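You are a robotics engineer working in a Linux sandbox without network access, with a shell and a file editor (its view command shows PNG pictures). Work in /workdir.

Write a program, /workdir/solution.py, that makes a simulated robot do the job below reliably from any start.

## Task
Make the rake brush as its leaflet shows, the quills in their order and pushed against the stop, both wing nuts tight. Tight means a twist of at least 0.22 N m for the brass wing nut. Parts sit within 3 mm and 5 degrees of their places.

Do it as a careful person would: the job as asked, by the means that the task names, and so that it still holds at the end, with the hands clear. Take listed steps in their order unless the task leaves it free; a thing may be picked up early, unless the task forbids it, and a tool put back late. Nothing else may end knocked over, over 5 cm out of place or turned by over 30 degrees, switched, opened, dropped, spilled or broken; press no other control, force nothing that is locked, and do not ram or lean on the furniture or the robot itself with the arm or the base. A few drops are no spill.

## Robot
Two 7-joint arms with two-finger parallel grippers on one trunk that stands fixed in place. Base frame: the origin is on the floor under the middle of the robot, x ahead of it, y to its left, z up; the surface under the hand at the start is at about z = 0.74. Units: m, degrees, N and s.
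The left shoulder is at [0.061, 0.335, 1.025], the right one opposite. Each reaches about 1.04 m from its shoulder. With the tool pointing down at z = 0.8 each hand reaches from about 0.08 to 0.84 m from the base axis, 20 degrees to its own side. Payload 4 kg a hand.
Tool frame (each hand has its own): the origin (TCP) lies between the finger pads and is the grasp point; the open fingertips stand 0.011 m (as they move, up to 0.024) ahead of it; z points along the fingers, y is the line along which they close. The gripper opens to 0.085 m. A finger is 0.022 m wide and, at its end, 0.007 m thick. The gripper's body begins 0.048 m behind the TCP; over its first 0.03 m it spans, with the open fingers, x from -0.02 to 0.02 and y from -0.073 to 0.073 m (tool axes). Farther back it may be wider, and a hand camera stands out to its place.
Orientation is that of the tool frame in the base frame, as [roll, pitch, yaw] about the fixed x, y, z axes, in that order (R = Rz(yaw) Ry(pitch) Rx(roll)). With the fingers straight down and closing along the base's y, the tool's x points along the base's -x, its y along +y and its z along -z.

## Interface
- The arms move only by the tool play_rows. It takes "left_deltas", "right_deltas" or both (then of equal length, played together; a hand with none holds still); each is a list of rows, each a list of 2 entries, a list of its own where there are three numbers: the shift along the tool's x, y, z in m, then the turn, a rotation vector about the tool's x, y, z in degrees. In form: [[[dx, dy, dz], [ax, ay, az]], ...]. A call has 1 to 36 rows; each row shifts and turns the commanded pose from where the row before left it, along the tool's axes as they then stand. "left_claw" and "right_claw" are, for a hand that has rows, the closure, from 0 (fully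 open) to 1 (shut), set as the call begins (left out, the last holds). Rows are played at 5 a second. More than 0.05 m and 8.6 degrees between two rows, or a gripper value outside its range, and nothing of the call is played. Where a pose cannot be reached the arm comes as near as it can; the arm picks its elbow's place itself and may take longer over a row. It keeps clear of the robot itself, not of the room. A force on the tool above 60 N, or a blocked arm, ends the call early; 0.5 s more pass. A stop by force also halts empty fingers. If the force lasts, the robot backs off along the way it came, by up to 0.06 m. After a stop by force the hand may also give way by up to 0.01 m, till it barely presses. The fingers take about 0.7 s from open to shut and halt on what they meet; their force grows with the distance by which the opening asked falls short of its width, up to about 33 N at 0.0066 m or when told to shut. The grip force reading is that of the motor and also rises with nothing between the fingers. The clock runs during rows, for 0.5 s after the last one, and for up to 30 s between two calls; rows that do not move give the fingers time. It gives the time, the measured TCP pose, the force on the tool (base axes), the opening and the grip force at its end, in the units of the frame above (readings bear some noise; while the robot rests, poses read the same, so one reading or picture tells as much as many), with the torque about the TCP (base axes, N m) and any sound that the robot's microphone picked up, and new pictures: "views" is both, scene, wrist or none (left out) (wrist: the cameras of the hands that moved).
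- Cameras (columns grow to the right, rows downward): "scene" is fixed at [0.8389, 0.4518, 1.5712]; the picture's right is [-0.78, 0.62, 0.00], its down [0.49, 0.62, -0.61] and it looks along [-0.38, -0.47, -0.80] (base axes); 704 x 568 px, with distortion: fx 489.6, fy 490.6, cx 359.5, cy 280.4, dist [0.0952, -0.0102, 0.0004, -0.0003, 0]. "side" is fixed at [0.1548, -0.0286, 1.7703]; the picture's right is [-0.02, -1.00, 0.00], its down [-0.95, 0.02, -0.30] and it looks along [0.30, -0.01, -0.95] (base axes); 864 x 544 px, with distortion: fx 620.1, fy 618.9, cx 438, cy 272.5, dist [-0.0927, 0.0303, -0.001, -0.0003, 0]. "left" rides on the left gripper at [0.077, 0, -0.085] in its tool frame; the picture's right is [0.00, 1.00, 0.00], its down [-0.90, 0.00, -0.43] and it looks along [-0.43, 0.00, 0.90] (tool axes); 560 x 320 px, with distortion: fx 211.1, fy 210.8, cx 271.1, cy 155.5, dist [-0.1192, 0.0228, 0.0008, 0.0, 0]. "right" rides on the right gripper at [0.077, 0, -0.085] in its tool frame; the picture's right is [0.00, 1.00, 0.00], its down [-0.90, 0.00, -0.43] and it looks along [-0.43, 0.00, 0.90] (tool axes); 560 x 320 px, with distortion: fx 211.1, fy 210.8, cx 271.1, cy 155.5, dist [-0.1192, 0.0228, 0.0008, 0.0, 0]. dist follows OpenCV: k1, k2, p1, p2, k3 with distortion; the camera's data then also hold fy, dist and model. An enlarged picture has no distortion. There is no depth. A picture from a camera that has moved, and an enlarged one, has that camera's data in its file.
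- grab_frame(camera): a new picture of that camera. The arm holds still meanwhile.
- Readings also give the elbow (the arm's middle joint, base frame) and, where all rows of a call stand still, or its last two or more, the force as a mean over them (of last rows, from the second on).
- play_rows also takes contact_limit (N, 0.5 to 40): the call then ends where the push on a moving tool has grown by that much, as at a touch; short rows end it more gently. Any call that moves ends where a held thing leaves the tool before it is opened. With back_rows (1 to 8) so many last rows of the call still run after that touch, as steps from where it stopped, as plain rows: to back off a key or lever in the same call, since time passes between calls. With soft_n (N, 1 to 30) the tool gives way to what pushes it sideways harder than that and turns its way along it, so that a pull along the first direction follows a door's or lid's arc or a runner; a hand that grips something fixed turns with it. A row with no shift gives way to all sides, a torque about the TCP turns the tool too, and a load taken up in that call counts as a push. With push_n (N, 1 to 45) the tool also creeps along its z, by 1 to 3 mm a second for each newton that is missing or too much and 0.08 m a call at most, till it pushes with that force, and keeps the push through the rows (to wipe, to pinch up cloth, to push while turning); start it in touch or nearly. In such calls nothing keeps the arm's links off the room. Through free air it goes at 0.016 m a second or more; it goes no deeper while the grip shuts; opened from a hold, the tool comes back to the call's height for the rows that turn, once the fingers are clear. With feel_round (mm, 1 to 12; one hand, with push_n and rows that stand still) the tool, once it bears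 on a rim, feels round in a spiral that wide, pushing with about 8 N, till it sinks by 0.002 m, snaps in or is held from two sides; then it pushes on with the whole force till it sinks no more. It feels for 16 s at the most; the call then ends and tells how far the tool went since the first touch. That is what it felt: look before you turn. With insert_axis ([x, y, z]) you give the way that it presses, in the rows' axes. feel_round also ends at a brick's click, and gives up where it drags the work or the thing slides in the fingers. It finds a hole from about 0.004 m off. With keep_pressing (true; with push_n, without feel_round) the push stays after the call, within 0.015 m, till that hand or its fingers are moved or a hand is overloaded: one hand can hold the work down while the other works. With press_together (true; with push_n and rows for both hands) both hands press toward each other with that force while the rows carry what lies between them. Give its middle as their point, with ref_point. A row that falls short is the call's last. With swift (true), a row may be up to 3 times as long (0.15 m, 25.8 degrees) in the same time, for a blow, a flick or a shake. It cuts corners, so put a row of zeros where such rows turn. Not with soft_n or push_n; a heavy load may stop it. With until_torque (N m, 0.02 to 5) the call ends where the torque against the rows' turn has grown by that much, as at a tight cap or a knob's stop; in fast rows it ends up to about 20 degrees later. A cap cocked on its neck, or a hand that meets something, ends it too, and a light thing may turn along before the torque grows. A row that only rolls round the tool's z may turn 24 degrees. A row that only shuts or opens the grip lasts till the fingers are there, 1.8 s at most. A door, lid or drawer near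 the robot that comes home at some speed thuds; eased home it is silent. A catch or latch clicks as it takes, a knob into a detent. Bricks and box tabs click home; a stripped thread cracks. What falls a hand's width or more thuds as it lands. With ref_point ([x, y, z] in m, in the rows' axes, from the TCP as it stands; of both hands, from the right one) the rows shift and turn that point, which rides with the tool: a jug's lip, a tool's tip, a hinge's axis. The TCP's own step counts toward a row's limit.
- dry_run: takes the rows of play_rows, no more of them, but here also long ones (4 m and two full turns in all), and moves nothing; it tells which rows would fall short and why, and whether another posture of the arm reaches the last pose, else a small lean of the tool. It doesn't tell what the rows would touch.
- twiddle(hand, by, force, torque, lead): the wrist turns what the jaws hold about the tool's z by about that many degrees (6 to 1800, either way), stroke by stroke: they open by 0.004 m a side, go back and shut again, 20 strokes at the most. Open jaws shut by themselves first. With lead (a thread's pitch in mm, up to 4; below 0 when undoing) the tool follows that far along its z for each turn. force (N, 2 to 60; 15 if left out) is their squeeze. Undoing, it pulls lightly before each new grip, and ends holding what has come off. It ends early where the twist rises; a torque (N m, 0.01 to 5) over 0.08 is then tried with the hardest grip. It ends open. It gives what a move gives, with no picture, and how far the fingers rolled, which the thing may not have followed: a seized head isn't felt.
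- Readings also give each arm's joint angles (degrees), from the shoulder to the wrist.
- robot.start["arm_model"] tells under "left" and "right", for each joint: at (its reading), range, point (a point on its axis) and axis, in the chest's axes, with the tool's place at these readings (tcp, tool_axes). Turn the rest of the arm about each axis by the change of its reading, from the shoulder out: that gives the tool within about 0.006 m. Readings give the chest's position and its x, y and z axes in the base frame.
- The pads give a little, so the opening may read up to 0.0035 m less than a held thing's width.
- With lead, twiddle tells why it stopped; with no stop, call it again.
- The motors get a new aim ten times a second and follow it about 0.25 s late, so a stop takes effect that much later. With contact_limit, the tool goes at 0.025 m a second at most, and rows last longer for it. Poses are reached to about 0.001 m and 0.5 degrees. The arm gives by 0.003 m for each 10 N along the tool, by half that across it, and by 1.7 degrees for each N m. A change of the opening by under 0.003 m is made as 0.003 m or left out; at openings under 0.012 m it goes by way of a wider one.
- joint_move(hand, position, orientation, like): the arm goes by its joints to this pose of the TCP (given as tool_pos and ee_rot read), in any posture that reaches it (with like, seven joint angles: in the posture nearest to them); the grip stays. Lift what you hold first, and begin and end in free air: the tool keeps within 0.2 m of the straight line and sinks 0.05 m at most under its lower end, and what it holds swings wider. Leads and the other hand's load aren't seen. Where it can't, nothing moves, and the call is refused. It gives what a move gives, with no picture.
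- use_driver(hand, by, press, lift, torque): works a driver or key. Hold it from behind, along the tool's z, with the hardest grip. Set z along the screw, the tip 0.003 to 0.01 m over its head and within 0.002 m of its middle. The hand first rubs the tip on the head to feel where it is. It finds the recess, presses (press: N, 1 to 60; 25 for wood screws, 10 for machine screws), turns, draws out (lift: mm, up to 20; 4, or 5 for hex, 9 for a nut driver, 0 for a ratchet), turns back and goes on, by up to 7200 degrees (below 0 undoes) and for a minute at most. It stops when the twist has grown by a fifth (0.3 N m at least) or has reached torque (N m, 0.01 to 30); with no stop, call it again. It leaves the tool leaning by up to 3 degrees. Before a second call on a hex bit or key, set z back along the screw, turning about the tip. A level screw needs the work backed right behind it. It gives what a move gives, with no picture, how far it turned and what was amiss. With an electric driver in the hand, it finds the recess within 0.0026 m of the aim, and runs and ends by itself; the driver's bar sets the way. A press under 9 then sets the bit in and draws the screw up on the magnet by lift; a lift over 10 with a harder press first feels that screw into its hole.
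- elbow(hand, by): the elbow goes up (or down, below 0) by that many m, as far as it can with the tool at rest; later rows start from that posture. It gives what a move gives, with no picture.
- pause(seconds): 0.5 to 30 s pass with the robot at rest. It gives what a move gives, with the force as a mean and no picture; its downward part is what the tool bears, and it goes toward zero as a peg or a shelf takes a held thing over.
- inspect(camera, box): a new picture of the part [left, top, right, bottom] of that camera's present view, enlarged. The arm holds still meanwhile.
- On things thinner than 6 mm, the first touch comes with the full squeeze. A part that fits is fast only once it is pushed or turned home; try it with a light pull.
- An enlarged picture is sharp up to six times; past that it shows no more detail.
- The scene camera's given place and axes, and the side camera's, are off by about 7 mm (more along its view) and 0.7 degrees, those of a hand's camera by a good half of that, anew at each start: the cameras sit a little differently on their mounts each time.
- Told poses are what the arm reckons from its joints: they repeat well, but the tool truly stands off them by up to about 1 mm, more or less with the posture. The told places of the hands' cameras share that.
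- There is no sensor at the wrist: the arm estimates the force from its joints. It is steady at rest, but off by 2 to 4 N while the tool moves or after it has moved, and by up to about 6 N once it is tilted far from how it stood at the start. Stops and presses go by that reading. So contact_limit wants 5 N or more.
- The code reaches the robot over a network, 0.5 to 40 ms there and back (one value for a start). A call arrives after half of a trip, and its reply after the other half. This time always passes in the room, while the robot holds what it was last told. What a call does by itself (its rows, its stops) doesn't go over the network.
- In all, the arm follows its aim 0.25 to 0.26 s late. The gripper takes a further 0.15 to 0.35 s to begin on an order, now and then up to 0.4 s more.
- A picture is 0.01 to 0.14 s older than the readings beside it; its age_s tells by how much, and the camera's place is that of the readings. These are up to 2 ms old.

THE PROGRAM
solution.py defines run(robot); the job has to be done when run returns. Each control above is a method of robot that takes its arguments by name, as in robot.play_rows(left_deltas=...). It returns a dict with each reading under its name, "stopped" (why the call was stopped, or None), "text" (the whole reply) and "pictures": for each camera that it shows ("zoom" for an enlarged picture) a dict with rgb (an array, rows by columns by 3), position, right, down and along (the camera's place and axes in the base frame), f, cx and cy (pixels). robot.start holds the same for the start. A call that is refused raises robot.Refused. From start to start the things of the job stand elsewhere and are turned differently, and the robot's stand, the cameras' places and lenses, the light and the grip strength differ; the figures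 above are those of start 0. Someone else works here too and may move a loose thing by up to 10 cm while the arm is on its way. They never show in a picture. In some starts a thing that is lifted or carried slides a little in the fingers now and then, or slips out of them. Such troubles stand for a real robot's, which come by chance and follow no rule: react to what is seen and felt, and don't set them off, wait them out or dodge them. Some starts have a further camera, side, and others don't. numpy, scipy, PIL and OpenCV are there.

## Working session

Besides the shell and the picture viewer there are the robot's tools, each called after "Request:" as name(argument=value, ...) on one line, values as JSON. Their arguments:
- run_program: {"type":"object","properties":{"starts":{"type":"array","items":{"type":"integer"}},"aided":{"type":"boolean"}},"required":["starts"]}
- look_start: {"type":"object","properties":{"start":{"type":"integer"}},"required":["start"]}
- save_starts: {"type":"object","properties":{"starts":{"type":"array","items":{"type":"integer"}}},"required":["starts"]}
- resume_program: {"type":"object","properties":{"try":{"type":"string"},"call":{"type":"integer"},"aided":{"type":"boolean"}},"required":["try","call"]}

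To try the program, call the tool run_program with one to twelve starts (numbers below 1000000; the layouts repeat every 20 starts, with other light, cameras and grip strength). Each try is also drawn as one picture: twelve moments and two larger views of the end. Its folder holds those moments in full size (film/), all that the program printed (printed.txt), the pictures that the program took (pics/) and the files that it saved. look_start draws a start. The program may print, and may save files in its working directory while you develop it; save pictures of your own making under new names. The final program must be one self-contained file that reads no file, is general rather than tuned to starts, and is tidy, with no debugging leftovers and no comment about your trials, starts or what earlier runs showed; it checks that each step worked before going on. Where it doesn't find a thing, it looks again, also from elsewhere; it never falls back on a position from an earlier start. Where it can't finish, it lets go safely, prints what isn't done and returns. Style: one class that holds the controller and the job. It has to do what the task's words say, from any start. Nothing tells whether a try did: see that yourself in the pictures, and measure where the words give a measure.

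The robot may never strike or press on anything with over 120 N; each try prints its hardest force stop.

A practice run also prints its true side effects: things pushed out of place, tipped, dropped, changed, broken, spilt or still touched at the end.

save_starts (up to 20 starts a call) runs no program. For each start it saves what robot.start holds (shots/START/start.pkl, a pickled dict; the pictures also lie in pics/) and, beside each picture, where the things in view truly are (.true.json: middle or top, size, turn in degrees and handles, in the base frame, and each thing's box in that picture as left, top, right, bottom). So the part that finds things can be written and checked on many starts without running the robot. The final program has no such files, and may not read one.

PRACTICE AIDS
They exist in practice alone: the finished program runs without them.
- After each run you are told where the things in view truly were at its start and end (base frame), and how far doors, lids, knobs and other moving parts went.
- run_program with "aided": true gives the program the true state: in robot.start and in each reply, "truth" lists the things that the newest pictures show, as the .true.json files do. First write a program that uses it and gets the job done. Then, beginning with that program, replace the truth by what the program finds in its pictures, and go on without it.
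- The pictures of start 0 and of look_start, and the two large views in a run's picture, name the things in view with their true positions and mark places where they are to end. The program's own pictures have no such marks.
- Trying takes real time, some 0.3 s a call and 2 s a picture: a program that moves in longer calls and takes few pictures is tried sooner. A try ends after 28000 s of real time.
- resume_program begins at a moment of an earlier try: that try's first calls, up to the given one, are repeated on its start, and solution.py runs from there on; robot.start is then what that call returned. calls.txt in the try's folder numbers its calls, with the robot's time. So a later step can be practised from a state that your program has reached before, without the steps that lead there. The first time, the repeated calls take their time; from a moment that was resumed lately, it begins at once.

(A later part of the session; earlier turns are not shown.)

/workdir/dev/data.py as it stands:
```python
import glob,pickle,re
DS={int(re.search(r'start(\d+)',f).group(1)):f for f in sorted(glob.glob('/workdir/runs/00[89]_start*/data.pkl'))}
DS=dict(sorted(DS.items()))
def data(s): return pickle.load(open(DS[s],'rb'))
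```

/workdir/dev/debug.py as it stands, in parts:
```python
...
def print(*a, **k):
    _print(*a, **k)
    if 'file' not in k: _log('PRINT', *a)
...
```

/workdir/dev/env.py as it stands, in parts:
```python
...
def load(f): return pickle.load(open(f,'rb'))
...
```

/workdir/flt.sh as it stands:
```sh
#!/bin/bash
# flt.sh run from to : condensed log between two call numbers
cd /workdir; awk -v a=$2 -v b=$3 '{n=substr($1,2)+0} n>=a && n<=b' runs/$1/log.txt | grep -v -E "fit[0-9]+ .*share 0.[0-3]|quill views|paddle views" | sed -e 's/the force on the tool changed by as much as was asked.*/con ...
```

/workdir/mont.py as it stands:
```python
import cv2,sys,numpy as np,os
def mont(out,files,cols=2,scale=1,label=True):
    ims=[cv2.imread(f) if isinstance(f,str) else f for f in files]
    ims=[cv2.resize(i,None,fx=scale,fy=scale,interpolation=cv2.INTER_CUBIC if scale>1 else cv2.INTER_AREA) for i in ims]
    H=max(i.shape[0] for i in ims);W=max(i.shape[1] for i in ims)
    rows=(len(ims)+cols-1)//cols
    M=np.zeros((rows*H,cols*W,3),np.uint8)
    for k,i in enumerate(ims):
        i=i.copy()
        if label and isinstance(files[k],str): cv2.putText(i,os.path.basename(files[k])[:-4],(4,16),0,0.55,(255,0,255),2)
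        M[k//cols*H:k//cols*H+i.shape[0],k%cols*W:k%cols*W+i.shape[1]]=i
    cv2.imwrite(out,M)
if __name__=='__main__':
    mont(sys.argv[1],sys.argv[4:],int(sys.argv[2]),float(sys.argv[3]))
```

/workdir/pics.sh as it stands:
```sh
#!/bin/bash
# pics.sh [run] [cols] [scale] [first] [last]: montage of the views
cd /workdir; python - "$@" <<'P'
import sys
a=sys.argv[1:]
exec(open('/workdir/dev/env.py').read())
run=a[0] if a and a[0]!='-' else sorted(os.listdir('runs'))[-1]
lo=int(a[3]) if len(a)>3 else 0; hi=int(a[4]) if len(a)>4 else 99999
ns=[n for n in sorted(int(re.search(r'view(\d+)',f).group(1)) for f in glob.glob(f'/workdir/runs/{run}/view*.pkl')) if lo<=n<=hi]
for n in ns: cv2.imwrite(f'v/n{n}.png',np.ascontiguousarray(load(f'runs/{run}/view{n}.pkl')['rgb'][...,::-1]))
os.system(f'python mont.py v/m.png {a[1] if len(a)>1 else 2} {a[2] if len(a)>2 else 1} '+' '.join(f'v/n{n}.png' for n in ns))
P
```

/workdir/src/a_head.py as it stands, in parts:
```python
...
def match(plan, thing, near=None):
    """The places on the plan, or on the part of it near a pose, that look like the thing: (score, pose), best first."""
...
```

View /workdir/v/m.png

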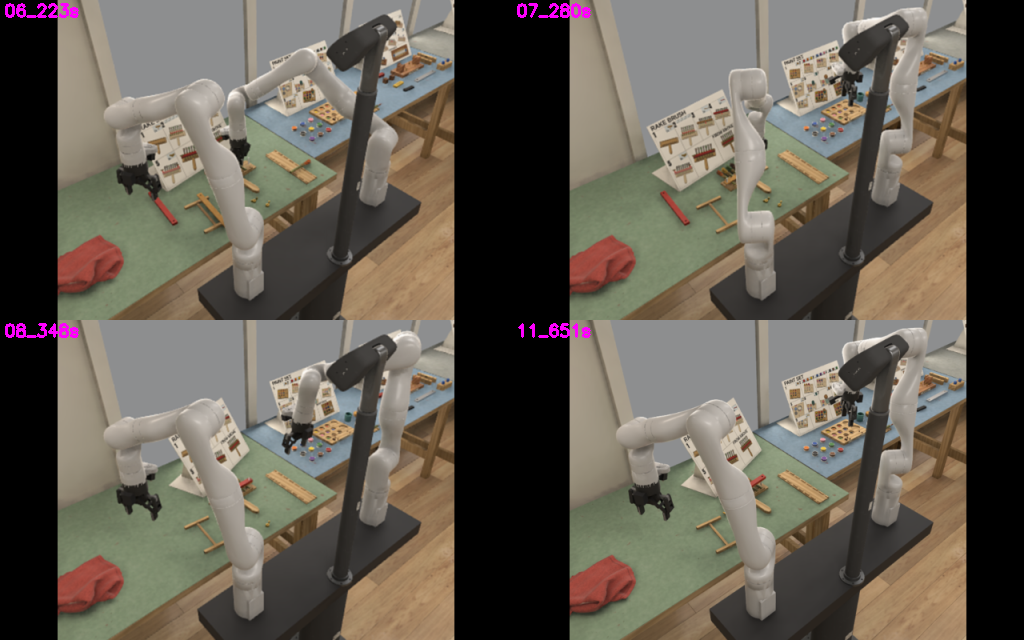

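```bash
cd /workdir && cat dev/env.py; ls shots | head -30 | tr '\n' ' '; python - <<'P'
import json,glob,re,pickle,os
import numpy as np
for s in range(20):
    seen={}
    for f in glob.glob(f'shots/{s}/pics/*.true.json'):
        d=json.load(open(f)); d=d['things'] if isinstance(d,dict) and 'things' in d else d
        for t in d: seen[t['name']]=t
    L=seen.get('rake brush leaflet'); 
    g=lambda n:(seen[n]['centre'][:2],seen[n]['yaw']) if n in seen else None
    print(s,(L['centre'],L['yaw'],L['size']) if L else None,'paddle',g('rake brush paddle'),'bar',g('red clamp bar'),'cork',g('cork strip'))
print()
for d in sorted(glob.glob('runs/02[347]_*')):
    ns=sorted(int(re.search(r'view(\d+)',f).group(1)) for f in glob.glob(d+'/view*.pkl')); last=None; out=[]
    for n in ns:
        v=pickle.load(open(f'{d}/view{n}.pkl','rb'))
        x=[(t['centre'][:2],t['yaw']) for t in v.get('truth') or [] if 'rake brush leaflet' in t['name']]
        if x and x!=last: out.append((n,x[0])); last=x
    print(d,out)
P
```

```text
exec(open('/workdir/src/a_head.py').read())
import pickle,sys,glob,os,json,time
sys.path.insert(0,'/workdir')
from mont import mont
exec(open('/workdir/dev/data.py').read())
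np.set_printoptions(suppress=True,linewidth=200,precision=4)
def load(f): return pickle.load(open(f,'rb'))
def bgr(v): return np.ascontiguousarray(v.rgb[...,::-1])
def draw(v,thing,pose,k=1,im=None,col=(255,0,255)):
    im=cv2.resize(bgr(v),None,fx=k,fy=k,interpolation=cv2.INTER_CUBIC) if im is None else im
    for u in (project(v,carry(pose,outline(v,thing,pose)[0]))+.5)*k:
        if 0<=u[0]<im.shape[1]-1 and 0<=u[1]<im.shape[0]-1: im[int(u[1]):int(u[1])+2,int(u[0]):int(u[0])+2]=col
    return im
def planpic(plan):
    t=np.nan_to_num(plan); im=np.dstack([np.exp(t[...,1])*.8,np.ones(PLAN_SHAPE),np.exp(t[...,0])*.9]); im=(im/im.max(2,keepdims=True)*220).astype(np.uint8); im[np.isnan(plan[...,0])]=0
    return np.ascontiguousarray(im[::-1,::-1])
def prep(s):
    V,T=data(s)
    for h in SIDE:
        tb=table_chroma(V['sv_%s1'%h].rgb)
        for v in V.values():
            if v.hand==h: v.tint=tint_of(v.rgb,tb)
    return V,T
def rview(run,n):
    d=load(f'/workdir/runs/{run}/view{n}.pkl'); v=SimpleNamespace(**d); v.tint=tint_of(v.rgb,v.hue); return v
def rviews(run): return {n:rview(run,n) for n in sorted(int(re.search(r'view(\d+)',f).group(1)) for f in glob.glob(f'/workdir/runs/{run}/view*.pkl'))}
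0 1 10 11 12 13 14 15 16 17 18 19 2 3 4 5 6 7 8 9 0 None paddle ([0.496, -0.022], -100.0) bar ([0.612, 0.309], -177.0) cork ([0.481, 0.167], 5.0)
1 ([0.771, 0.045, 0.873], -77.0, [0.42, 0.193, 0.265]) paddle ([0.417, -0.01], -92.0) bar ([0.565, 0.037], -84.0) cork ([0.474, 0.233], 2.0)
2 ([0.757, 0.057, 0.873], -92.0, [0.42, 0.193, 0.265]) paddle ([0.496, 0.012], -81.0) bar ([0.455, 0.379], 12.0) cork ([0.449, 0.214], 0.0)
3 None paddle ([0.439, -0.121], -91.0) bar ([0.52, 0.164], 17.0) cork ([0.459, 0.069], -9.0)
4 ([0.781, 0.047, 0.873], -96.0, [0.42, 0.193, 0.265]) paddle ([0.483, -0.037], -101.0) bar ([0.496, 0.296], -42.0) cork ([0.529, 0.167], 0.0)
5 ([0.843, -0.038, 0.873], -77.0, [0.42, 0.193, 0.265]) paddle ([0.516, -0.033], 158.0) bar ([0.453, 0.279], -34.0) cork ([0.444, 0.165], 10.0)
6 None paddle ([0.59, -0.006], -7.0) bar ([0.603, 0.24], 6.0) cork ([0.609, 0.184], 6.0)
7 None paddle ([0.494, -0.066], -5.0) bar ([0.505, 0.265], -59.0) cork ([0.469, 0.118], -1.0)
8 ([0.77, 0.095, 0.873], -82.0, [0.42, 0.193, 0.265]) paddle ([0.518, 0.03], -94.0) bar ([0.573, 0.355], -5.0) cork ([0.423, 0.215], -5.0)
9 None paddle ([0.641, 0.014], -94.0) bar ([0.615, 0.348], 41.0) cork ([0.685, 0.19], 7.0)
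10 None paddle ([0.579, -0.098], -83.0) bar ([0.644, 0.191], 18.0) cork ([0.67, 0.096], 20.0)
11 None paddle ([0.579, -0.099], 93.0) bar ([0.542, 0.244], 139.0) cork ([0.453, 0.101], 11.0)
12 None paddle ([0.494, -0.062], -93.0) bar ([0.666, 0.215], 172.0) cork ([0.522, 0.097], 0.0)
13 ([0.748, -0.081, 0.873], -90.0, [0.42, 0.193, 0.265]) paddle ([0.456, -0.024], -88.0) bar ([0.436, 0.305], 6.0) cork ([0.427, 0.157], 8.0)
14 None paddle ([0.52, 0.02], -90.0) bar ([0.556, 0.388], -19.0) cork ([0.506, 0.186], 0.0)
15 ([0.763, -0.173, 0.873], -85.0, [0.42, 0.193, 0.265]) paddle ([0.498, -0.095], -79.0) bar ([0.483, 0.205], -152.0) cork ([0.476, 0.112], -2.0)
16 None paddle ([0.523, -0.051], -82.0) bar ([0.569, 0.299], 169.0) cork ([0.578, 0.144], 1.0)
17 None paddle ([0.568, -0.108], -3.0) bar ([0.596, 0.206], 27.0) cork ([0.522, 0.042], 0.0)
18 ([0.712, -0.105, 0.873], -86.0, [0.42, 0.193, 0.265]) paddle ([0.412, -0.07], -95.0) bar ([0.42, 0.196], 159.0) cork ([0.456, 0.111], 0.0)
19 ([0.796, -0.048, 0.873], -99.0, [0.42, 0.193, 0.265]) paddle ([0.49, 0.014], -97.0) bar ([0.575, 0.307], 9.0) cork ([0.574, 0.233], 1.0)

runs/023_start0 []
runs/023_start11 []
runs/023_start2 []
runs/023_start3 []
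runs/024_start21 [(10, ([0.771, 0.045], -77.0))]
runs/024_start23 [(10, ([0.771, -0.138], -100.0))]
runs/024_start26 [(10, ([0.872, -0.008], -98.0))]
runs/024_start29 [(12, ([0.942, -0.015], -92.0))]
runs/024_start30 [(10, ([0.934, -0.024], -102.0))]
runs/024_start31 [(10, ([0.83, -0.017], -85.0))]
runs/024_start35 [(10, ([0.763, -0.173], -85.0))]
runs/024_start39 [(10, ([0.796, -0.048], -99.0))]
runs/024_start4 [(5, ([0.781, 0.047], -96.0))]
runs/024_start5 [(10, ([0.843, -0.038], -77.0))]
runs/024_start7 [(10, ([0.827, -0.11], -85.0))]
runs/024_start8 [(5, ([0.77, 0.095], -82.0))]
runs/027_start1 [(10, ([0.771, 0.045], -77.0))]
runs/027_start12 [(10, ([0.795, -0.183], -97.0))]
runs/027_start13 [(8, ([0.748, -0.081], -90.0))]
runs/027_start14 [(12, ([0.883, 0.09], -104.0))]
runs/027_start16 [(10, ([0.875, -0.08], -105.0))]
runs/027_start17 [(10, ([0.835, -0.213], -82.0))]
runs/027_start18 [(8, ([0.712, -0.105], -86.0))]
runs/027_start24 [(5, ([0.781, 0.047], -96.0))]
runs/027_start28 [(5, ([0.77, 0.095], -82.0)), (166, ([0.787, -0.04], -68.0))]
runs/027_start3 [(10, ([0.771, -0.138], -100.0))]
runs/027_start4 [(5, ([0.781, 0.047], -96.0))]
runs/027_start8 [(5, ([0.77, 0.095], -82.0))]
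```

```bash
cd /workdir; grep -n "==\|Setback\|levels" runs/027_start14/log.txt | cut -d: -f2- | sed -n '12,45p' | sed 's/np.float64//g' | cut -c1-110; n=$(grep -m1 "Setback" runs/027_start14/log.txt | sed 's/\[\([0-9]*\)\].*/\1/'); ./flt.sh 027_start14 $((n-22)) $((n+40))
```

```text
[160] == start_nut left
[179] levels {'left': (45.20990375977185)}
[179] == start_nut right
[183] == stand_nut lying wing nut
[213] levels {'left': (45.20990375977185), 'right': (45.03762083620444)}
[213] == screw_down right 41
[220] levels {'left': (45.20990375977185), 'right': (45.11532448767219)}
[268] levels {'left': (45.20990375977185), 'right': (40.81028105073248)}
[268] == screw_down left
[273] levels {'left': (44.71410761389705), 'right': (40.81028105073248)}
[343] levels {'left': (39.38212048459799), 'right': (40.81028105073248)}
[343] == screw_down right
[348] levels {'left': (39.38212048459799), 'right': (40.76046068259564)}
[372] levels {'left': (39.38212048459799), 'right': (40.38001696808702)}
[372] PRINT Setback: the wing nut has not gone down
[372] == get_bearings
[389] levels {'left': (39.341839601416574), 'right': (40.38001696808702)}
[393] levels {'left': (39.341839601416574), 'right': (40.465352053137615)}
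[393] == screw_down right
[400] levels {'left': (39.341839601416574), 'right': (40.13251436406029)}
[413] levels {'left': (39.341839601416574), 'right': (40.48543697927265)}
[413] PRINT Setback: the wing nut has not gone down
[413] == get_bearings
[430] levels {'left': (39.27342486619856), 'right': (40.48543697927265)}
[434] levels {'left': (39.27342486619856), 'right': (40.475272719047275)}
[434] == screw_down right
[441] levels {'left': (39.27342486619856), 'right': (40.07556823138958)}
[454] levels {'left': (39.27342486619856), 'right': (40.4315210018803)}
[454] PRINT Setback: the wing nut has not gone down
[454] == get_bearings
[471] levels {'left': (39.155965803374656), 'right': (40.4315210018803)}
[475] levels {'left': (39.155965803374656), 'right': (40.42841209891546)}
[475] == screw_down right
[482] levels {'left': (39.155965803374656), 'right': (40.243385877224426)}
[350] move right miss 0.5 0.4 0.6 0.2 -0.3 -0.0 F -0.7 -1.8 -1.2 j 30 49 9 77 -9 55 -92
[351] opening right 0.0 -> 14.0
[354] opening right 0.0 -> 14.0
[355] roll 182 t 701.1 z 69.5 yaw 104.9 F -1.1 -4.6 -0.7 Tz 0.15 open 14.0 j7 -65.5 oF -1.1 1.6 14.5
[358] opening right 0.0 -> 14.0
[359] roll 180 t 709.8 z 68.9 yaw 104.9 F -1.7 -3.9 0.4 Tz -0.09 open 13.5 j7 -65.7 oF 1.5 -0.2 14.2
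[362] opening right 0.0 -> 13.5
[363] STOP play_rows stopped in row 10 (right hand): the torque grew by the amount asked
[363] roll 180 t 718.3 z 69.1 yaw -115.3 F -4.0 -4.2 1.8 Tz 0.32 open 14.0 j7 4.0 oF 2.1 -0.6 14.5
[364] roll 3 t 719.2 z 69.1 yaw -116.9 F -1.9 -4.0 1.2 Tz 0.94 open 14.7 j7 2.4 oF 2.2 -0.6 14.4
[365] opening right 46.0 -> 46.5
[367] opening left 0.0 -> 0.0
[368] move left miss -5.2 2.6 8.7 -1.3 -0.6 -1.1 F 1.3 -0.3 1.5 j 22 50 25 89 -64 63 126
[369] move left miss -4.4 -1.1 -1.2 0.2 0.7 -0.3 F 0.5 6.1 0.5 j 46 48 44 72 -33 73 88
[372] fit169 wing nut views [372] share 0.91 d -0.1 0.1 -2.3 0.0 0.0 32.8 at 575.0 -81.5 40.2 yaw 0.3 lean 0.0 roll 0.0
[372] levels {'left': (39.38212048459799), 'right': (40.38001696808702)}
[372] PRINT Setback: the wing nut has not gone down
[372] == get_bearings
[385] fit178 red clamp bar views [385] share 1.00 d -0.0 -0.8 1.3 -0.0 -0.2 -0.1 at 579.2 18.8 29.3 yaw -92.4 lean 0.2 roll 0.0
[389] fit190 wing nut views [389] share 0.93 d 0.0 -0.0 -3.2 0.0 0.0 26.9 at 583.8 120.3 39.3 yaw 24.8 lean 0.0 roll 0.0
[389] levels {'left': (39.341839601416574), 'right': (40.38001696808702)}
[393] fit196 wing nut views [393] share 0.89 d -0.0 0.1 -2.1 0.0 0.0 33.2 at 575.0 -81.3 40.4 yaw 0.7 lean 0.0 roll 0.0
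[393] levels {'left': (39.341839601416574), 'right': (40.465352053137615)}
[393] == screw_down right
[396] move left miss -0.2 2.6 1.5 -0.4 -0.0 0.4 F 1.5 0.0 1.9 j -13 52 -34 87 -13 44 94
[397] move left miss 0.8 -0.5 0.3 0.0 -0.3 0.1 F -0.3 1.3 -0.5 j -10 56 -33 86 -12 39 93
[398] hold t 802.0 z 64.2 yaw 87.4 F -2.6 4.1 15.1 Tz -0.06 open 0.0 j7 93.8 oF -0.5 -0.7 -1.3
[400] fit203 wing nut views [400] share 0.91 d -0.0 0.1 -2.6 0.0 0.0 33.1 at 575.3 -81.0 39.9 yaw 0.6 lean 0.0 roll 0.0
[400] levels {'left': (39.341839601416574), 'right': (40.13251436406029)}
[402] move right miss -0.8 0.4 -0.2 -0.3 -0.1 0.0 F -0.9 -2.1 0.9 j 10 53 -31 76 29 58 46
[403] opening right 0.0 -> 14.0
[404] STOP play_rows stopped in row 3 (right hand): the torque grew by the amount asked
[404] roll 167 t 813.8 z 69.6 yaw -118.8 F -3.5 -1.4 1.6 Tz 0.59 open 14.0 j7 30.7 oF 2.6 0.5 11.7
[405] roll 3 t 814.7 z 69.6 yaw -121.2 F -3.5 -1.5 -0.5 Tz 0.99 open 14.7 j7 28.8 oF 1.4 2.2 13.4
[406] opening right 46.0 -> 46.5
[408] opening left 0.0 -> 0.0
[409] move left miss -4.3 4.5 6.9 -1.2 -0.1 -0.8 F 0.2 -0.7 -0.3 j -11 54 -33 86 -13 42 92
[410] move left miss -4.1 -1.6 -1.1 0.1 0.8 -0.4 F 2.1 6.7 -0.4 j 19 44 -11 69 8 67 62
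```

```bash
cd /workdir && n=$(grep -m1 "Setback" runs/027_start16/log.txt | sed 's/\[\([0-9]*\)\].*/\1/'); ./flt.sh 027_start16 $((n-16)) $((n+1));  grep "levels" runs/027_start16/log.txt | sed 's/np.float64//g' | cut -c1-100
```

```text
[240] roll 180 t 448.4 z 71.3 yaw 104.9 F 0.5 -2.9 1.2 Tz 0.05 open 13.9 j7 -55.3 oF -1.7 2.8 14.1
[243] opening right 0.0 -> 13.9
[244] roll 180 t 456.6 z 71.1 yaw 104.8 F -0.8 -1.4 2.3 Tz -0.03 open 13.9 j7 -55.4 oF -1.5 2.8 14.1
[247] opening right 0.0 -> 13.9
[248] roll 180 t 465.3 z 70.7 yaw 104.9 F -1.2 -1.4 1.4 Tz -0.11 open 13.9 j7 -55.3 oF -1.4 2.7 14.0
[249] opening right 46.0 -> 45.6
[251] opening left 0.0 -> 0.0
[252] move left miss -5.9 1.1 6.7 -1.0 -0.6 -0.8 F -1.3 0.6 1.2 j -4 52 -33 90 -14 30 80
[256] fit142 wing nut views [256] share 0.84 d -0.0 0.0 -0.5 0.0 0.0 40.5 at 592.1 -145.7 42.0 yaw 16.5 lean 0.0 roll 0.0
[256] levels {'left': (45.418705542597635), 'right': (42.00016268216766)}
[256] PRINT Setback: the wing nut has not gone down
[256] == get_bearings
[192] levels {'left': (45.418705542597635)}
[213] levels {'left': (45.418705542597635), 'right': (44.15322397602672)}
[220] levels {'left': (45.418705542597635), 'right': (43.88204173130528)}
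[256] levels {'left': (45.418705542597635), 'right': (42.00016268216766)}
[273] levels {'left': (45.104174834941), 'right': (42.00016268216766)}
[277] levels {'left': (45.104174834941), 'right': (41.30419798811247)}
[282] levels {'left': (45.464531015840805), 'right': (41.30419798811247)}
[353] levels {'left': (39.09650405570198), 'right': (41.30419798811247)}
[358] levels {'left': (39.09650405570198), 'right': (41.44771393169155)}
[394] levels {'left': (39.09650405570198), 'right': (38.98059407181553)}
```

```bash
cd /workdir && grep -v -E "fit[0-9]+ .*share 0.[0-3]|quill views|paddle views" runs/027_start8/log.txt | grep -E "DROP|truth|Setback|nut views \[[0-9]+, |opening .* 0.0 ->|STOP|stand_nut" | sed -e 's/the force on the tool changed by as much as was asked.*/contact/' -e 's/; the commanded pose.*//' -e 's/ d [-0-9. ]* at/ at/' | cut -c1-120 | head -90
```

```text
[33] opening left 0.0 -> 24.1
[46] fit009 wing nut views [44, 46] share 0.90 at 358.6 49.2 0.4 yaw 175.5 lean 0.0 roll 0.0
[48] opening left 0.0 -> 33.9
[49] DROP 0
[53]    truth [0.459, 0.152, 0.747] -38.0 90 [0.735, 0.759]
[53]    truth [0.304, 0.026, 0.749] -71.0 0 [0.74, 0.758]
[56] == stand_nut lying wing nut
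[58] fit013 lying wing nut views [56, 58] share 0.53 at 452.7 146.1 7.5 yaw 51.5 lean -0.1 roll -18.0
[60] opening right 0.0 -> 15.7
[60] PRINT Setback 1 the lying wing nut is not well between the fingers
[77] fit021 wing nut views [75, 77] share 0.90 at 303.6 26.3 1.4 yaw 19.5 lean 0.0 roll 0.0
[79] opening right 0.0 -> 33.9
[80] DROP 1
[84]    truth [0.471, 0.156, 0.747] -5.0 90 [0.735, 0.759]
[84]    truth [0.48, -0.099, 0.747] -11.0 90 [0.735, 0.759]
[87] == stand_nut lying wing nut
[89] fit025 lying wing nut views [87, 89] share 0.94 at 470.6 145.9 7.2 yaw 84.7 lean -0.3 roll 18.1
[91] opening left 0.0 -> 33.6
[92] STOP play_rows stopped in row 29 (left hand): the held thing left the tool
[92] PRINT Setback 2 stopped in row 29 (left hand): the held thing left the tool
[106] == stand_nut lying wing nut
[108] fit033 lying wing nut views [106, 108] share 0.94 at 402.5 154.6 7.4 yaw -90.6 lean 1.5 roll 19.3
[110] opening left 0.0 -> 13.6
[110] PRINT Setback 2 the lying wing nut is not well between the fingers
[123] == stand_nut wing nut
[125] fit042 wing nut views [123, 125] share 0.80 at 411.4 167.2 0.3 yaw 86.6 lean 0.0 roll 0.0
[127] opening right 0.0 -> 33.9
[140] fit047 wing nut views [138, 140] share 0.88 at 395.0 -66.0 0.8 yaw 120.3 lean 0.0 roll 0.0
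[142] opening left 0.0 -> 33.9
[143] DROP 2
[147]    truth [0.443, 0.142, 0.749] -137.0 0 [0.74, 0.758]
[147]    truth [0.48, -0.099, 0.747] -11.0 90 [0.735, 0.759]
[150] == stand_nut lying wing nut
[152] fit051 lying wing nut views [150, 152] share 0.98 at 478.8 -108.0 7.9 yaw 79.2 lean 1.3 roll 19.2
[154] opening right 0.0 -> 13.6
[154] PRINT Setback 3 the lying wing nut is not well between the fingers
[169] == stand_nut lying wing nut
[171] fit059 lying wing nut views [169, 171] share 0.97 at 481.2 -126.0 7.6 yaw -85.0 lean 0.7 roll -18.8
[173] opening right 0.0 -> 13.6
[173] PRINT Setback 3 the lying wing nut is not well between the fingers
[190] == stand_nut lying wing nut
[192] fit067 lying wing nut views [190, 192] share 0.61 at 490.5 -109.5 7.4 yaw 80.9 lean 0.2 roll 20.3
[194] opening left 0.0 -> 13.6
[194] PRINT Setback 3 the lying wing nut is not well between the fingers
[208] == stand_nut wing nut
[210] fit075 wing nut views [208, 210] share 0.67 at 488.8 -119.3 0.1 yaw 75.5 lean 0.0 roll 0.0
[212] opening left 0.0 -> 33.9
[225] fit079 wing nut views [223, 225] share 0.82 at 436.7 78.3 1.3 yaw 60.1 lean 0.0 roll 0.0
[227] opening right 0.0 -> 33.9
[228] DROP 3
[232]    truth [0.443, 0.142, 0.749] -137.0 0 [0.74, 0.758]
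[232]    truth [0.476, -0.123, 0.749] -129.0 0 [0.74, 0.758]
[237] fit083 wing nut views [235, 237] share 0.82 at 442.6 139.5 0.8 yaw 132.9 lean 0.0 roll 0.0
[239] opening left 0.0 -> 33.9
[240] DROP 4
[244]    truth [0.495, 0.108, 0.747] -90.0 90 [0.735, 0.759]
[244]    truth [0.476, -0.123, 0.749] -129.0 0 [0.74, 0.758]
[249] fit087 wing nut views [247, 249] share 0.90 at 475.4 -122.0 1.0 yaw 141.3 lean 0.0 roll 0.0
[251] opening right 0.0 -> 33.9
[252] DROP 5
[256]    truth [0.495, 0.108, 0.747] -90.0 90 [0.735, 0.759]
[256]    truth [0.491, -0.157, 0.747] -117.0 90 [0.735, 0.759]
[259] == stand_nut lying wing nut
[261] fit091 lying wing nut views [259, 261] share 0.97 at 504.7 106.6 6.5 yaw 179.4 lean 0.3 roll -17.5
[263] opening left 0.0 -> 13.6
[263] PRINT Setback 6 the lying wing nut is not well between the fingers
[277] == stand_nut lying wing nut
[279] fit099 lying wing nut views [277, 279] share 0.98 at 503.6 115.1 7.3 yaw 174.2 lean -0.4 roll 19.0
[281] opening left 0.0 -> 13.3
[281] PRINT Setback 6 the lying wing nut is not well between the fingers
[294] == stand_nut lying wing nut
[296] fit107 lying wing nut views [294, 296] share 0.99 at 482.8 -151.9 7.6 yaw -27.8 lean 0.2 roll 19.2
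[298] opening right 0.0 -> 13.6
[298] PRINT Setback 6 the lying wing nut is not well between the fingers
[313] == stand_nut wing nut
[315] fit115 wing nut views [313, 315] share 0.82 at 482.2 -144.5 0.6 yaw 163.1 lean 0.0 roll 0.0
[317] opening right 0.0 -> 33.9
[330] fit119 wing nut views [328, 330] share 0.73 at 474.7 -130.7 -0.2 yaw 79.6 lean 0.0 roll 0.0
[332] opening left 0.0 -> 33.9
[333] DROP 6
[337]    truth [0.514, 0.117, 0.749] -4.0 0 [0.74, 0.758]
[337]    truth [0.437, 0.103, 0.746] 112.0 124 [0.736, 0.757]
[340] == stand_nut tilted wing nut
[342] fit123 tilted wing nut views [340, 342] share 0.92 at 443.4 106.8 12.6 yaw -157.5 lean 0.0 roll 0.0
[344] opening right 0.0 -> 33.9
[353] == stand_nut lying wing nut
[355] fit127 lying wing nut views [353, 355] share 0.83 at 398.4 -79.2 7.7 yaw 119.9 lean -0.0 roll 19.8
[357] opening right 0.0 -> 13.6
[357] PRINT Setback 7 the lying wing nut is not well between the fingers
[374] fit135 wing nut views [372, 374] share 0.91 at 397.5 -89.7 1.1 yaw 143.3 lean 0.0 roll 0.0
```

```bash
cd /workdir && grep -v -E "quill views|paddle views" runs/027_start4/log.txt | sed -n '/DROP 4/,$p' | sed -e 's/the force on the tool changed by as much as was asked.*/contact/' -e 's/; the commanded pose.*//'  | cut -c1-150 | head -50; grep -B3 "fell short" runs/027_start13/log.txt runs/027_start1/log.txt | cut -c15-170;  grep -B3 "not where" runs/027_start3/log.txt | cut -c1-170
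```

```text
[109] DROP 4
[110] opening left 46.0 -> 46.4
[113]    truth [0.495, 0.148, 0.747] -131.0 90 [0.735, 0.759]
[113]    truth [0.479, -0.189, 0.749] 146.0 180 [0.74, 0.758]
[116] fit032 wing nut views [116] share 0.20 d -0.8 -1.7 0.0 0.0 0.0 -1.6 at 389.6 -304.9 0.0 yaw 148.4 lean 0.0 roll 0.0
[116] fit033 lying wing nut views [116] share 0.23 d -1.2 1.1 0.0 -5.3 0.0 3.0 at 378.8 -296.9 7.0 yaw 3.0 lean -0.1 roll -5.3
[116] fit034 lying wing nut views [116] share 0.24 d 0.7 -3.5 0.0 4.2 0.0 9.7 at 396.5 -298.5 7.0 yaw 169.7 lean 0.4 roll 4.2
[116] fit035 tilted wing nut views [116] share 0.20 d 0.7 0.5 0.0 0.0 0.0 2.1 at 380.7 -297.5 11.1 yaw 2.1 lean 0.0 roll 0.0
[116] fit036 tilted wing nut views [116] share 0.24 d 2.0 1.3 0.0 0.0 0.0 -1.0 at 393.8 -298.9 11.1 yaw 169.0 lean 0.0 roll 0.0
[118] fit037 wing nut views [118] share 0.28 d 0.3 -1.0 0.0 0.0 0.0 5.2 at 352.3 -211.0 0.0 yaw 5.2 lean 0.0 roll 0.0
[118] fit038 lying wing nut views [118] share 0.31 d -0.0 2.9 0.0 -0.4 0.0 -6.8 at 360.0 -210.9 7.0 yaw 173.2 lean 0.0 roll -0.4
[118] fit039 tilted wing nut views [118] share 0.27 d -1.2 -2.3 0.0 0.0 0.0 3.1 at 360.7 -201.5 11.1 yaw -166.9 lean 0.0 roll 0.0
[120] fit040 wing nut views [120] share 0.17 d -2.0 -0.8 0.0 0.0 0.0 9.9 at 574.0 -310.8 0.0 yaw 9.9 lean 0.0 roll 0.0
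[120] fit041 lying wing nut views [120] share 0.26 d -1.0 1.7 0.0 -4.7 0.0 1.9 at 567.0 -308.3 7.0 yaw 1.9 lean -0.1 roll -4.7
[120] fit042 lying wing nut views [120] share 0.27 d -1.1 -0.1 0.0 2.9 0.0 -10.7 at 585.1 -309.9 7.0 yaw 169.3 lean -0.3 roll 2.9
[120] fit043 tilted wing nut views [120] share 0.21 d 1.5 0.9 0.0 0.0 0.0 2.3 at 569.5 -309.1 11.1 yaw 2.3 lean 0.0 roll 0.0
[122] fit044 wing nut views [122] share 0.49 d 0.7 -4.1 0.0 0.0 0.0 3.8 at 481.6 -192.1 0.0 yaw 53.8 lean 0.0 roll 0.0
[122] fit045 lying wing nut views [122] share 0.22 d -1.8 -1.4 0.0 2.5 -0.0 10.9 at 465.8 -191.5 7.0 yaw -39.1 lean 0.2 roll 2.5
[122] fit046 tilted wing nut views [122] share 0.25 d -1.5 1.4 0.0 0.0 0.0 0.8 at 465.4 -194.1 11.1 yaw -29.2 lean 0.0 roll 0.0
[122] fit047 tilted wing nut views [122] share 0.23 d 0.4 1.3 0.0 0.0 0.0 1.0 at 481.3 -197.2 11.1 yaw 171.0 lean 0.0 roll 0.0
[122] PRINT Setback 5 the wing nut is not to be seen
[122] == get_bearings
[135] fit052 wing nut views [135] share 0.16 d -0.5 -1.5 0.0 0.0 0.0 -2.0 at 388.3 -307.6 0.0 yaw 28.0 lean 0.0 roll 0.0
[135] fit053 lying wing nut views [135] share 0.22 d -2.5 -0.5 0.0 -17.5 0.0 -0.8 at 377.5 -300.5 7.0 yaw -0.8 lean 0.1 roll -17.5
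[135] fit054 lying wing nut views [135] share 0.24 d 0.4 3.2 0.0 3.0 0.0 -4.9 at 395.6 -299.2 7.0 yaw 175.1 lean -0.1 roll 3.0
[135] fit055 tilted wing nut views [135] share 0.16 d -0.8 0.1 0.0 0.0 0.0 -1.3 at 379.2 -297.9 11.1 yaw -1.3 lean 0.0 roll 0.0
[137] fit056 wing nut views [137] share 0.16 d -2.6 -2.2 0.0 0.0 0.0 13.9 at 573.4 -312.2 0.0 yaw 13.9 lean 0.0 roll 0.0
[137] fit057 lying wing nut views [137] share 0.21 d -1.1 2.9 0.0 1.7 0.0 -5.7 at 585.1 -310.9 7.0 yaw 174.3 lean -0.1 roll 1.6
[137] fit058 lying wing nut views [137] share 0.27 d -1.6 0.7 0.0 -9.2 0.0 -2.8 at 566.4 -311.3 7.0 yaw -2.8 lean 0.2 roll -9.2
[137] fit059 tilted wing nut views [137] share 0.18 d -0.2 0.4 0.0 0.0 0.0 -8.8 at 582.2 -308.4 11.1 yaw 171.2 lean 0.0 roll 0.0
[139] fit060 wing nut views [139] share 0.65 d 1.3 1.9 0.0 0.0 0.0 -4.6 at 477.0 -187.9 0.0 yaw 55.4 lean 0.0 roll 0.0
[139] fit061 lying wing nut views [139] share 0.19 d -0.9 0.2 0.0 2.8 0.0 -3.5 at 471.1 -188.1 7.0 yaw 16.5 lean -0.1 roll 2.8
[139] fit062 tilted wing nut views [139] share 0.29 d -2.3 0.9 0.0 0.0 0.0 -7.6 at 476.5 -183.6 11.1 yaw -87.6 lean 0.0 roll 0.0
[141] fit063 wing nut views [139, 141] share 0.18 d 0.1 0.6 -1.0 0.0 0.0 0.4 at 476.5 -187.5 -1.0 yaw 55.8 lean 0.0 roll 0.0
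[141] PRINT Setback 5 the wing nut is not where it was
[141] == get_bearings
[154] fit068 wing nut views [154] share 0.25 d -2.7 -2.5 0.0 0.0 0.0 11.8 at 385.3 -300.5 0.0 yaw 11.8 lean 0.0 roll 0.0
[154] fit069 lying wing nut views [154] share 0.23 d 0.8 -3.5 0.0 3.5 0.0 9.5 at 396.5 -298.5 7.0 yaw 169.5 lean 0.3 roll 3.5
[154] fit070 lying wing nut views [154] share 0.22 d -1.3 1.4 0.0 -2.2 0.0 2.9 at 378.7 -296.6 7.0 yaw 2.9 lean -0.1 roll -2.2
[154] fit071 tilted wing nut views [154] share 0.23 d 2.0 1.3 0.0 0.0 0.0 -0.8 at 393.8 -298.9 11.1 yaw 169.2 lean 0.0 roll 0.0
[156] fit072 wing nut views [156] share 0.15 d -2.2 0.9 0.0 0.0 0.0 7.9 at 573.8 -309.1 0.0 yaw 7.9 lean 0.0 roll 0.0
[156] fit073 lying wing nut views [156] share 0.26 d -1.0 1.6 0.0 -1.8 0.0 2.2 at 567.0 -308.4 7.0 yaw 2.3 lean -0.0 roll -1.8
[156] fit074 lying wing nut views [156] share 0.29 d -1.1 1.9 0.0 2.7 0.0 -10.3 at 585.1 -309.9 7.0 yaw 169.7 lean -0.2 roll 2.6
[156] fit075 tilted wing nut views [156] share 0.21 d 1.4 1.1 0.0 0.0 0.0 2.5 at 569.4 -308.9 11.1 yaw 2.5 lean 0.0 roll 0.0
[161] fit076 wing nut views [161] share 0.69 d -0.4 -0.1 0.0 0.0 0.0 2.4 at 477.8 -192.4 0.0 yaw 52.4 lean 0.0 roll 0.0
[161] fit077 lying wing nut views [161] share 0.28 d -0.1 -3.7 0.0 -0.6 -0.0 3.9 at 462.1 -201.1 7.0 yaw -26.1 lean -0.0 roll -0.6
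[161] fit078 tilted wing nut views [161] share 0.23 d -2.3 0.3 0.0 0.0 0.0 4.0 at 464.4 -194.3 11.1 yaw -36.0 lean 0.0 roll 0.0
[161] == stand_nut wing nut
[163] fit079 wing nut views [161, 163] share 0.15 d -0.1 -0.2 -0.9 0.0 0.0 -3.1 at 477.9 -192.6 -0.9 yaw 49.3 lean 0.0 roll 0.0
[163] PRINT Setback 5 the wing nut is not where it was
13/log.txt-[199] move right miss -0.7 0.6 0.2 0.1 0.1 0.1 F -1.2 -0.3 1.8 j -116 -44 -133 124 -52 47 18
13/log.txt-[200] opening right 0.0 -> 34.1
13/log.txt-[202] move right miss 2.8 1.5 -0.3 0.5 -3.8 0.4 F 0.1 1.5 -0.2 j -175 -51 -166 118 -55 68 175
13/log.txt:[204] PRINT Setback: the right hand fell short of its aim
13/log.txt-[204] == get_bearings
13/log.txt:[206] PRINT Setback: the right hand fell short of its aim

1/log.txt-[213] fit122 lying wing nut views [211, 213] share 0.94 d -0.1 0.5 0.5 -1.4 0.0 -0.4 at 267.5 -124.8 7.5 yaw -36.9 lean -0.1 roll 0.7
1/log.txt-[214] move right miss -0.3 0.3 0.3 -0.1 0.1 -0.0 F -2.3 0.8 0.7 j -113 -46 -125 131 -66 50 2
1/log.txt-[215] opening right 0.0 -> 34.0
1/log.txt:[218] PRINT Setback: the right hand fell short of its aim
1/log.txt-[218] == get_bearings
1/log.txt:[220] PRINT Setback: the right hand fell short of its aim
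[145] == lay_strip 8
[147] fit082 red clamp bar views [147] share 1.00 d 0.3 1.2 -4.9 0.0 -0.1 0.9 at 521.9 165.3 -0.9 yaw 16.9 lean 0.1 roll -0.0
[149] fit083 red clamp bar views [147, 149] share 0.44 d 6.0 2.8 -11.1 0.0 2.1 0.6 at 526.9 169.7 -12.0 yaw 17.5 lean -2.0 roll 0.0
[149] PRINT Setback: the red clamp bar is not where it was
```

```bash
cd /workdir && cat > jt.py <<'P'
import sys,re
run,a,b=sys.argv[1],int(sys.argv[2]),int(sys.argv[3])
for blk in re.split(r'\n(?=\[\d+\] )',open(f'/workdir/runs/{run}/text.txt').read()):
    n=int(re.match(r'\[(\d+)\]',blk).group(1))
    if a<=n<=b:
        head=blk.split('\n')[0]; h='left' if 'left' in head else 'right'
        g=lambda k:re.search(h+'_'+k+r': (.*)',blk).group(1)
        extra=[l[:110] for l in blk.split('\n')[1:] if l.strip() and not l.strip().startswith(('left','right','chest','clock'))]
        print(re.sub(r"'|\d{6,}","",head)[:60],g('tool_pos'),g('ee_rot'),'j',g('joint angles'),'el',g('elbow'),*extra)
P
python jt.py 027_start13 190 212; echo; python jt.py 027_start1 207 224; python - <<'P'
import pickle
s=pickle.load(open('/workdir/shots/0/start.pkl','rb'))
for h in ('left','right'):
    m=s['arm_model'][h]
    print(h,{k:v for k,v in m.items() if k!='joints'} if 'joints' in m else m)
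    for j in m.get('joints',[]): print(j)
P
```

```text
[190] play_rows {left_deltas: 3}  [0.5033, 0.0799, 0.843] [-179.8, 0.3, -137.1] j [19.3, 40.4, -16.6, 89.9, 14.0, 51.4, 96.3] el [0.3181, 0.2462, 1.3459]
[191] play_rows {left_deltas: 21, left_claw: 0.}  [0.502, 0.079, 0.8364] [179.9, 0.3, 2.5] j [41.4, 40.5, 19.8, 90.9, -16.5, 51.7, -18.1] el [0.27, 0.1521, 1.343]
[193] play_rows {left_deltas: 4}  [0.5017, 0.0797, 0.8999] [179.9, 0.3, 2.4] j [42.1, 35.4, 21.0, 86.9, -14.0, 60.5, -20.1] el [0.2462, 0.1701, 1.3661]
[194] joint_move {hand: left, position: [0.42, 0.48, 1.0], o [0.4199, 0.4799, 0.9998] [179.9, -0.2, -60.0] j [-35.3, 14.8, -15.6, 98.9, 4.1, 67.0, 78.5] el [0.1432, 0.3957, 1.4319]
[195] play_rows {right_deltas: 18, right_claw: 0.0}  [0.2388, -0.0569, 0.8418] [179.7, -9.9, -10.0] j [-70.4, -36.3, -112.7, 127.1, -41.2, 39.0, -25.5] el [-0.0379, -0.096, 1.3601]
[197] play_rows {right_deltas: 7, right_claw: 0.}  [0.2941, -0.1263, 0.799] [-179.9, 9.9, -2.2] j [-113.1, -39.8, -129.2, 122.6, -46.0, 50.6, 13.1] el [0.1529, -0.072, 1.345]
[199] play_rows {right_deltas: 5, contact_limit: 12}  [0.2936, -0.1262, 0.7644] [-179.9, 9.9, -2.8] j [-115.8, -44.4, -132.9, 123.9, -52.5, 46.8, 18.1] el [0.1751, -0.0549, 1.3219]
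[200] play_rows {right_deltas: 1, right_claw: 1.0}  [0.2937, -0.1262, 0.7649] [-179.9, 9.8, -2.8] j [-115.8, -44.3, -132.8, 123.9, -52.4, 46.8, 18.0] el [0.175, -0.0551, 1.3229]
[201] play_rows {right_deltas: 21}  [0.3139, -0.1181, 0.8204] [-179.9, 0.1, 120.1] j [-124.0, -27.2, -153.4, 125.4, -22.5, 32.0, 107.5] el [0.1551, -0.1591, 1.398]
[202] play_rows {right_deltas: 9}  [0.3205, -0.1248, 0.7964] [-178.9, -53.2, 119.3] j [-175.1, -51.4, -166.5, 117.8, -54.8, 68.4, 175.2] el [0.3868, -0.2841, 1.2861]
[203] play_rows {right_deltas: 8, contact_limit: 12}  [0.3222, -0.1238, 0.7949] [-178.9, -53.1, 119.4] j [-175.0, -51.7, -166.5, 117.5, -54.9, 68.4, 175.1] el [0.388, -0.2832, 1.2841]
[204] play_rows {right_deltas: 8, contact_limit: 12}  [0.3221, -0.1236, 0.7935] [-178.7, -53.6, 119.2] j [-175.2, -52.3, -166.7, 117.2, -54.9, 68.7, 175.3] el [0.3909, -0.284, 1.2811]
[205] play_rows {right_deltas: 23}  [0.3136, -0.1243, 0.8303] [179.9, -32.8, 79.9] j [-127.8, -43.2, -111.6, 144.9, -85.5, 72.9, 162.7] el [0.2278, -0.09, 1.3271]
[206] play_rows {right_deltas: 13}  [0.3147, -0.1236, 0.8289] [-179.8, -30.8, 76.6] j [-117.8, -64.7, -86.1, 145.0, -83.2, 100.4, 158.2] el [0.2291, 0.0138, 1.1991]
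[207] play_rows {right_deltas: 1, right_claw: 0.}  [0.3147, -0.1237, 0.8289] [-179.8, -30.8, 76.5] j [-117.8, -64.7, -86.1, 145.0, -83.2, 100.4, 158.2] el [0.2291, 0.0138, 1.1991]
[208] play_rows {right_deltas: 3}  [0.3146, -0.1238, 0.8592] [-179.8, -30.8, 76.6] j [-114.4, -57.3, -83.2, 143.0, -78.4, 95.7, 153.1] el [0.1978, 0.0001, 1.2468]
[209] play_rows {right_deltas: 6}  [0.3145, -0.1234, 0.9002] [179.8, 0.2, 76.8] j [-92.1, -69.2, -66.9, 119.1, -60.3, 98.3, 114.6] el [0.0651, 0.0661, 1.1691]
[210] joint_move {hand: right, position: [0.42, -0.48, 1.0], [0.4197, -0.4802, 0.9997] [-179.9, 0.0, 60.1] j [-36.0, 14.9, -16.6, 98.8, 4.5, 67.0, 78.2] el [0.1431, -0.397, 1.432]
[211] play_rows {left_deltas: 11, left_claw: 0.0}  [0.3573, 0.1704, 0.9819] [-179.9, -9.8, -0.1] j [16.6, 3.5, -17.2, 116.9, 8.3, 51.9, -38.3] el [0.0841, 0.3289, 1.4452]

[208] play_rows {left_deltas: 4}  [0.4023, 0.0506, 0.8995] [-179.9, -0.1, 12.7] j [60.9, 29.1, 31.6, 101.0, -17.9, 55.0, -34.8] el [0.1671, 0.1521, 1.3911]
[209] joint_move {hand: left, position: [0.42, 0.48, 1.0], o [0.4199, 0.4801, 1.0002] [179.9, 0.1, -59.8] j [-34.5, 14.8, -14.9, 98.7, 4.1, 67.1, 78.3] el [0.1441, 0.3948, 1.4321]
[210] play_rows {right_deltas: 18, right_claw: 0.0}  [0.2114, -0.0741, 0.8417] [179.7, -9.8, -0.1] j [-64.7, -33.2, -110.5, 133.0, -42.8, 35.2, -15.4] el [-0.0531, -0.123, 1.3741]
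[212] play_rows {right_deltas: 10, right_claw: 0.}  [0.2788, -0.1342, 0.7995] [179.9, 9.9, -36.4] j [-109.3, -41.4, -119.2, 129.8, -58.3, 53.1, -4.5] el [0.1389, -0.0589, 1.337]
[214] play_rows {right_deltas: 6, contact_limit: 12}  [0.2791, -0.1339, 0.7642] [179.9, 9.9, -36.9] j [-113.2, -45.9, -124.7, 131.2, -66.1, 49.9, 1.8] el [0.167, -0.0429, 1.3139]
[215] play_rows {right_deltas: 1, right_claw: 1.0}  [0.2793, -0.1337, 0.7645] [180.0, 9.9, -36.9] j [-113.2, -45.8, -124.6, 131.2, -66.1, 49.9, 1.8] el [0.166, -0.0429, 1.314]
[216] play_rows {right_deltas: 25}  [0.3039, -0.1369, 0.8204] [-179.9, -0.4, 119.6] j [-127.1, -25.3, -154.9, 128.9, -22.0, 29.9, 109.0] el [0.156, -0.1742, 1.404]
[217] play_rows {right_deltas: 9}  [0.3092, -0.1419, 0.799] [-179.5, -48.4, 119.9] j [-175.5, -47.4, -166.2, 122.0, -53.2, 63.3, 175.6] el [0.3682, -0.2879, 1.309]
[218] play_rows {right_deltas: 3}  [0.3106, -0.1417, 0.799] [-178.9, -49.6, 119.8] j [-175.9, -48.2, -166.3, 120.8, -52.5, 64.7, 175.2] el [0.3729, -0.29, 1.3041]
[219] play_rows {right_deltas: 27}  [0.3039, -0.1397, 0.8306] [179.7, -36.3, 86.2] j [-146.0, -37.8, -127.8, 145.1, -80.9, 66.3, 173.9] el [0.2678, -0.1709, 1.3542]
[220] play_rows {right_deltas: 18}  [0.3041, -0.1394, 0.8299] [-179.9, -36.0, 85.7] j [-141.1, -41.2, -120.5, 144.8, -80.6, 71.9, 173.5] el [0.2701, -0.1421, 1.338]
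[221] play_rows {right_deltas: 1, right_claw: 0.}  [0.3041, -0.1395, 0.8299] [-179.9, -36.0, 85.7] j [-141.1, -41.2, -120.5, 144.8, -80.6, 71.9, 173.5] el [0.2701, -0.1421, 1.338]
[222] play_rows {right_deltas: 3}  [0.3035, -0.1399, 0.8602] [-179.9, -36.0, 85.8] j [-136.7, -34.6, -116.1, 143.2, -74.6, 70.3, 165.5] el [0.227, -0.1529, 1.368]
[223] play_rows {right_deltas: 7}  [0.304, -0.1397, 0.9008] [179.8, -0.3, 85.7] j [-86.2, -44.2, -86.0, 122.2, -48.1, 69.9, 108.2] el [0.0291, -0.0329, 1.3221]
[224] joint_move {hand: right, position: [0.42, -0.48, 1.0], [0.4196, -0.4804, 0.9997] [180.0, -0.3, 59.9] j [-35.8, 14.7, -16.1, 99.0, 4.1, 66.8, 78.5] el [0.1421, -0.3959, 1.432]
left {'at': [10.02, 19.6, -27.14, 78.54, 8.85, 83.96, 143.23], 'range': [[-175.0, 175.0], [-126.0, 126.0], [-175.0, 175.0], [2.0, 145.0], [-175.0, 175.0], [-117.0, 117.0], [-175.0, 175.0]], 'point': [[0.06, 0.33, -0.1284], [0.0609, 0.3353, 0.0], [0.1315, 0.3293, 0.1982], [0.1974, 0.3119, 0.3974], [0.3598, 0.1828, 0.3764], [0.4441, 0.1197, 0.3652], [0.444, 0.1195, 0.1977]], 'axis': [[0.0, 0.0, -1.0], [0.174, 0.9848, 0.0], [0.3304, -0.0584, 0.942], [0.578, 0.8016, -0.153], [0.7969, -0.5948, -0.1054], [0.5981, 0.8014, -0.0001], [-0.0003, 0.0001, -1.0]], 'slides': [False, False, False, False, False, False, False], 'tcp': [0.4439, 0.1196, 0.0557], 'tool_axes': [[-1.0, -0.0006, 0.0003], [-0.0006, 1.0, 0.0001], [-0.0003, 0.0001, -1.0]]}
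right {'at': [-26.28, 31.49, -63.46, 85.13, 28.33, 80.7, 141.66], 'range': [[-175.0, 175.0], [-126.0, 126.0], [-175.0, 175.0], [2.0, 145.0], [-175.0, 175.0], [-117.0, 117.0], [-175.0, 175.0]], 'point': [[0.06, -0.33, -0.1284], [0.0576, -0.3348, 0.0], [0.1533, -0.3892, 0.1794], [0.2488, -0.4331, 0.3618], [0.4072, -0.301, 0.3314], [0.4892, -0.2361, 0.3144], [0.4894, -0.2359, 0.1469]], 'axis': [[0.0, 0.0, 1.0], [0.4427, 0.8967, 0.0], [-0.4684, 0.2313, -0.8527], [-0.4862, 0.7384, 0.4673], [-0.7749, -0.6115, 0.1602], [-0.6197, 0.7849, -0.0012], [-0.0019, 0.0001, 1.0]], 'slides': [False, False, False, False, False, False, False], 'tcp': [0.4896, -0.2359, 0.0049], 'tool_axes': [[-1.0, 0.0009, -0.0019], [0.0009, 1.0, -0.0001], [0.0019, -0.0001, -1.0]]}
```

```bash
cd /workdir && python - <<'P'
import glob,re
for d in sorted(glob.glob('runs/*')):
    try: T=open(d+'/text.txt').read(); L=open(d+'/log.txt').read()
    except: continue
    blks=re.split(r'\n(?=\[\d+\] )',T)
    for i,b in enumerate(blks):
        if 'left the tool' in b:
            n=int(re.match(r'\[(\d+)\]',b).group(1)); head=b.split('\n')[0]; h='left' if 'left_d' in head else 'right'
            step=[l for l in L.split('\n') if '==' in l and int(re.match(r'\[(\d+)\]',l).group(1))<n][-1]
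            g=lambda b,k:re.search(h+'_'+k+r': (.*)',b).group(1)
            prev=blks[i-1]
            print(d[5:],step[:34],n,re.search(r'row \d+',b).group(0),'of',re.search(r"deltas': (\d+)",head).group(1),'prev claw' if 'claw' in prev.split('\n')[0] else 'later',g(prev,'tool_pos'),'->',g(b,'tool_pos'))
P
grep -h "not where it was\|shifted" runs/02[347]*/printed.txt | sort | uniq -c; ./pics.sh 027_start3 2 1 147 149
```

```text
023_start3 [72] == lay_quill 3 79 row 17 of 17 prev claw [0.5007, -0.3673, 0.7743] -> [0.5129, -0.1211, 0.7997]
024_start26 [42] == lay_quill 0 50 row 4 of 20 prev claw [0.5038, -0.2394, 0.7741] -> [0.5137, -0.203, 0.8305]
024_start35 [184] == lay_strip 8 191 row 5 of 18 prev claw [0.5003, 0.2126, 0.7761] -> [0.5048, 0.1506, 0.8304]
027_start18 [44] == lay_quill 1 51 row 11 of 17 prev claw [0.3712, -0.287, 0.7749] -> [0.4588, -0.0951, 0.83]
027_start18 [66] == lay_quill 1 73 row 7 of 10 prev claw [0.4311, -0.1301, 0.7881] -> [0.4886, -0.0297, 0.8303]
027_start8 [87] == stand_nut lying wing nut 92 row 29 of 29 prev claw [0.4718, 0.1603, 0.7647] -> [0.4611, 0.1369, 0.8203]
      3 Setback 5 the wing nut is not where it was
      1 Setback: the coconut quill has shifted in the hand
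      1 Setback: the lying wing nut is not where it was
      1 Setback: the pine quill has shifted in the hand
      1 Setback: the red clamp bar is not where it was
      2 Setback: the wing nut is not where it was
```

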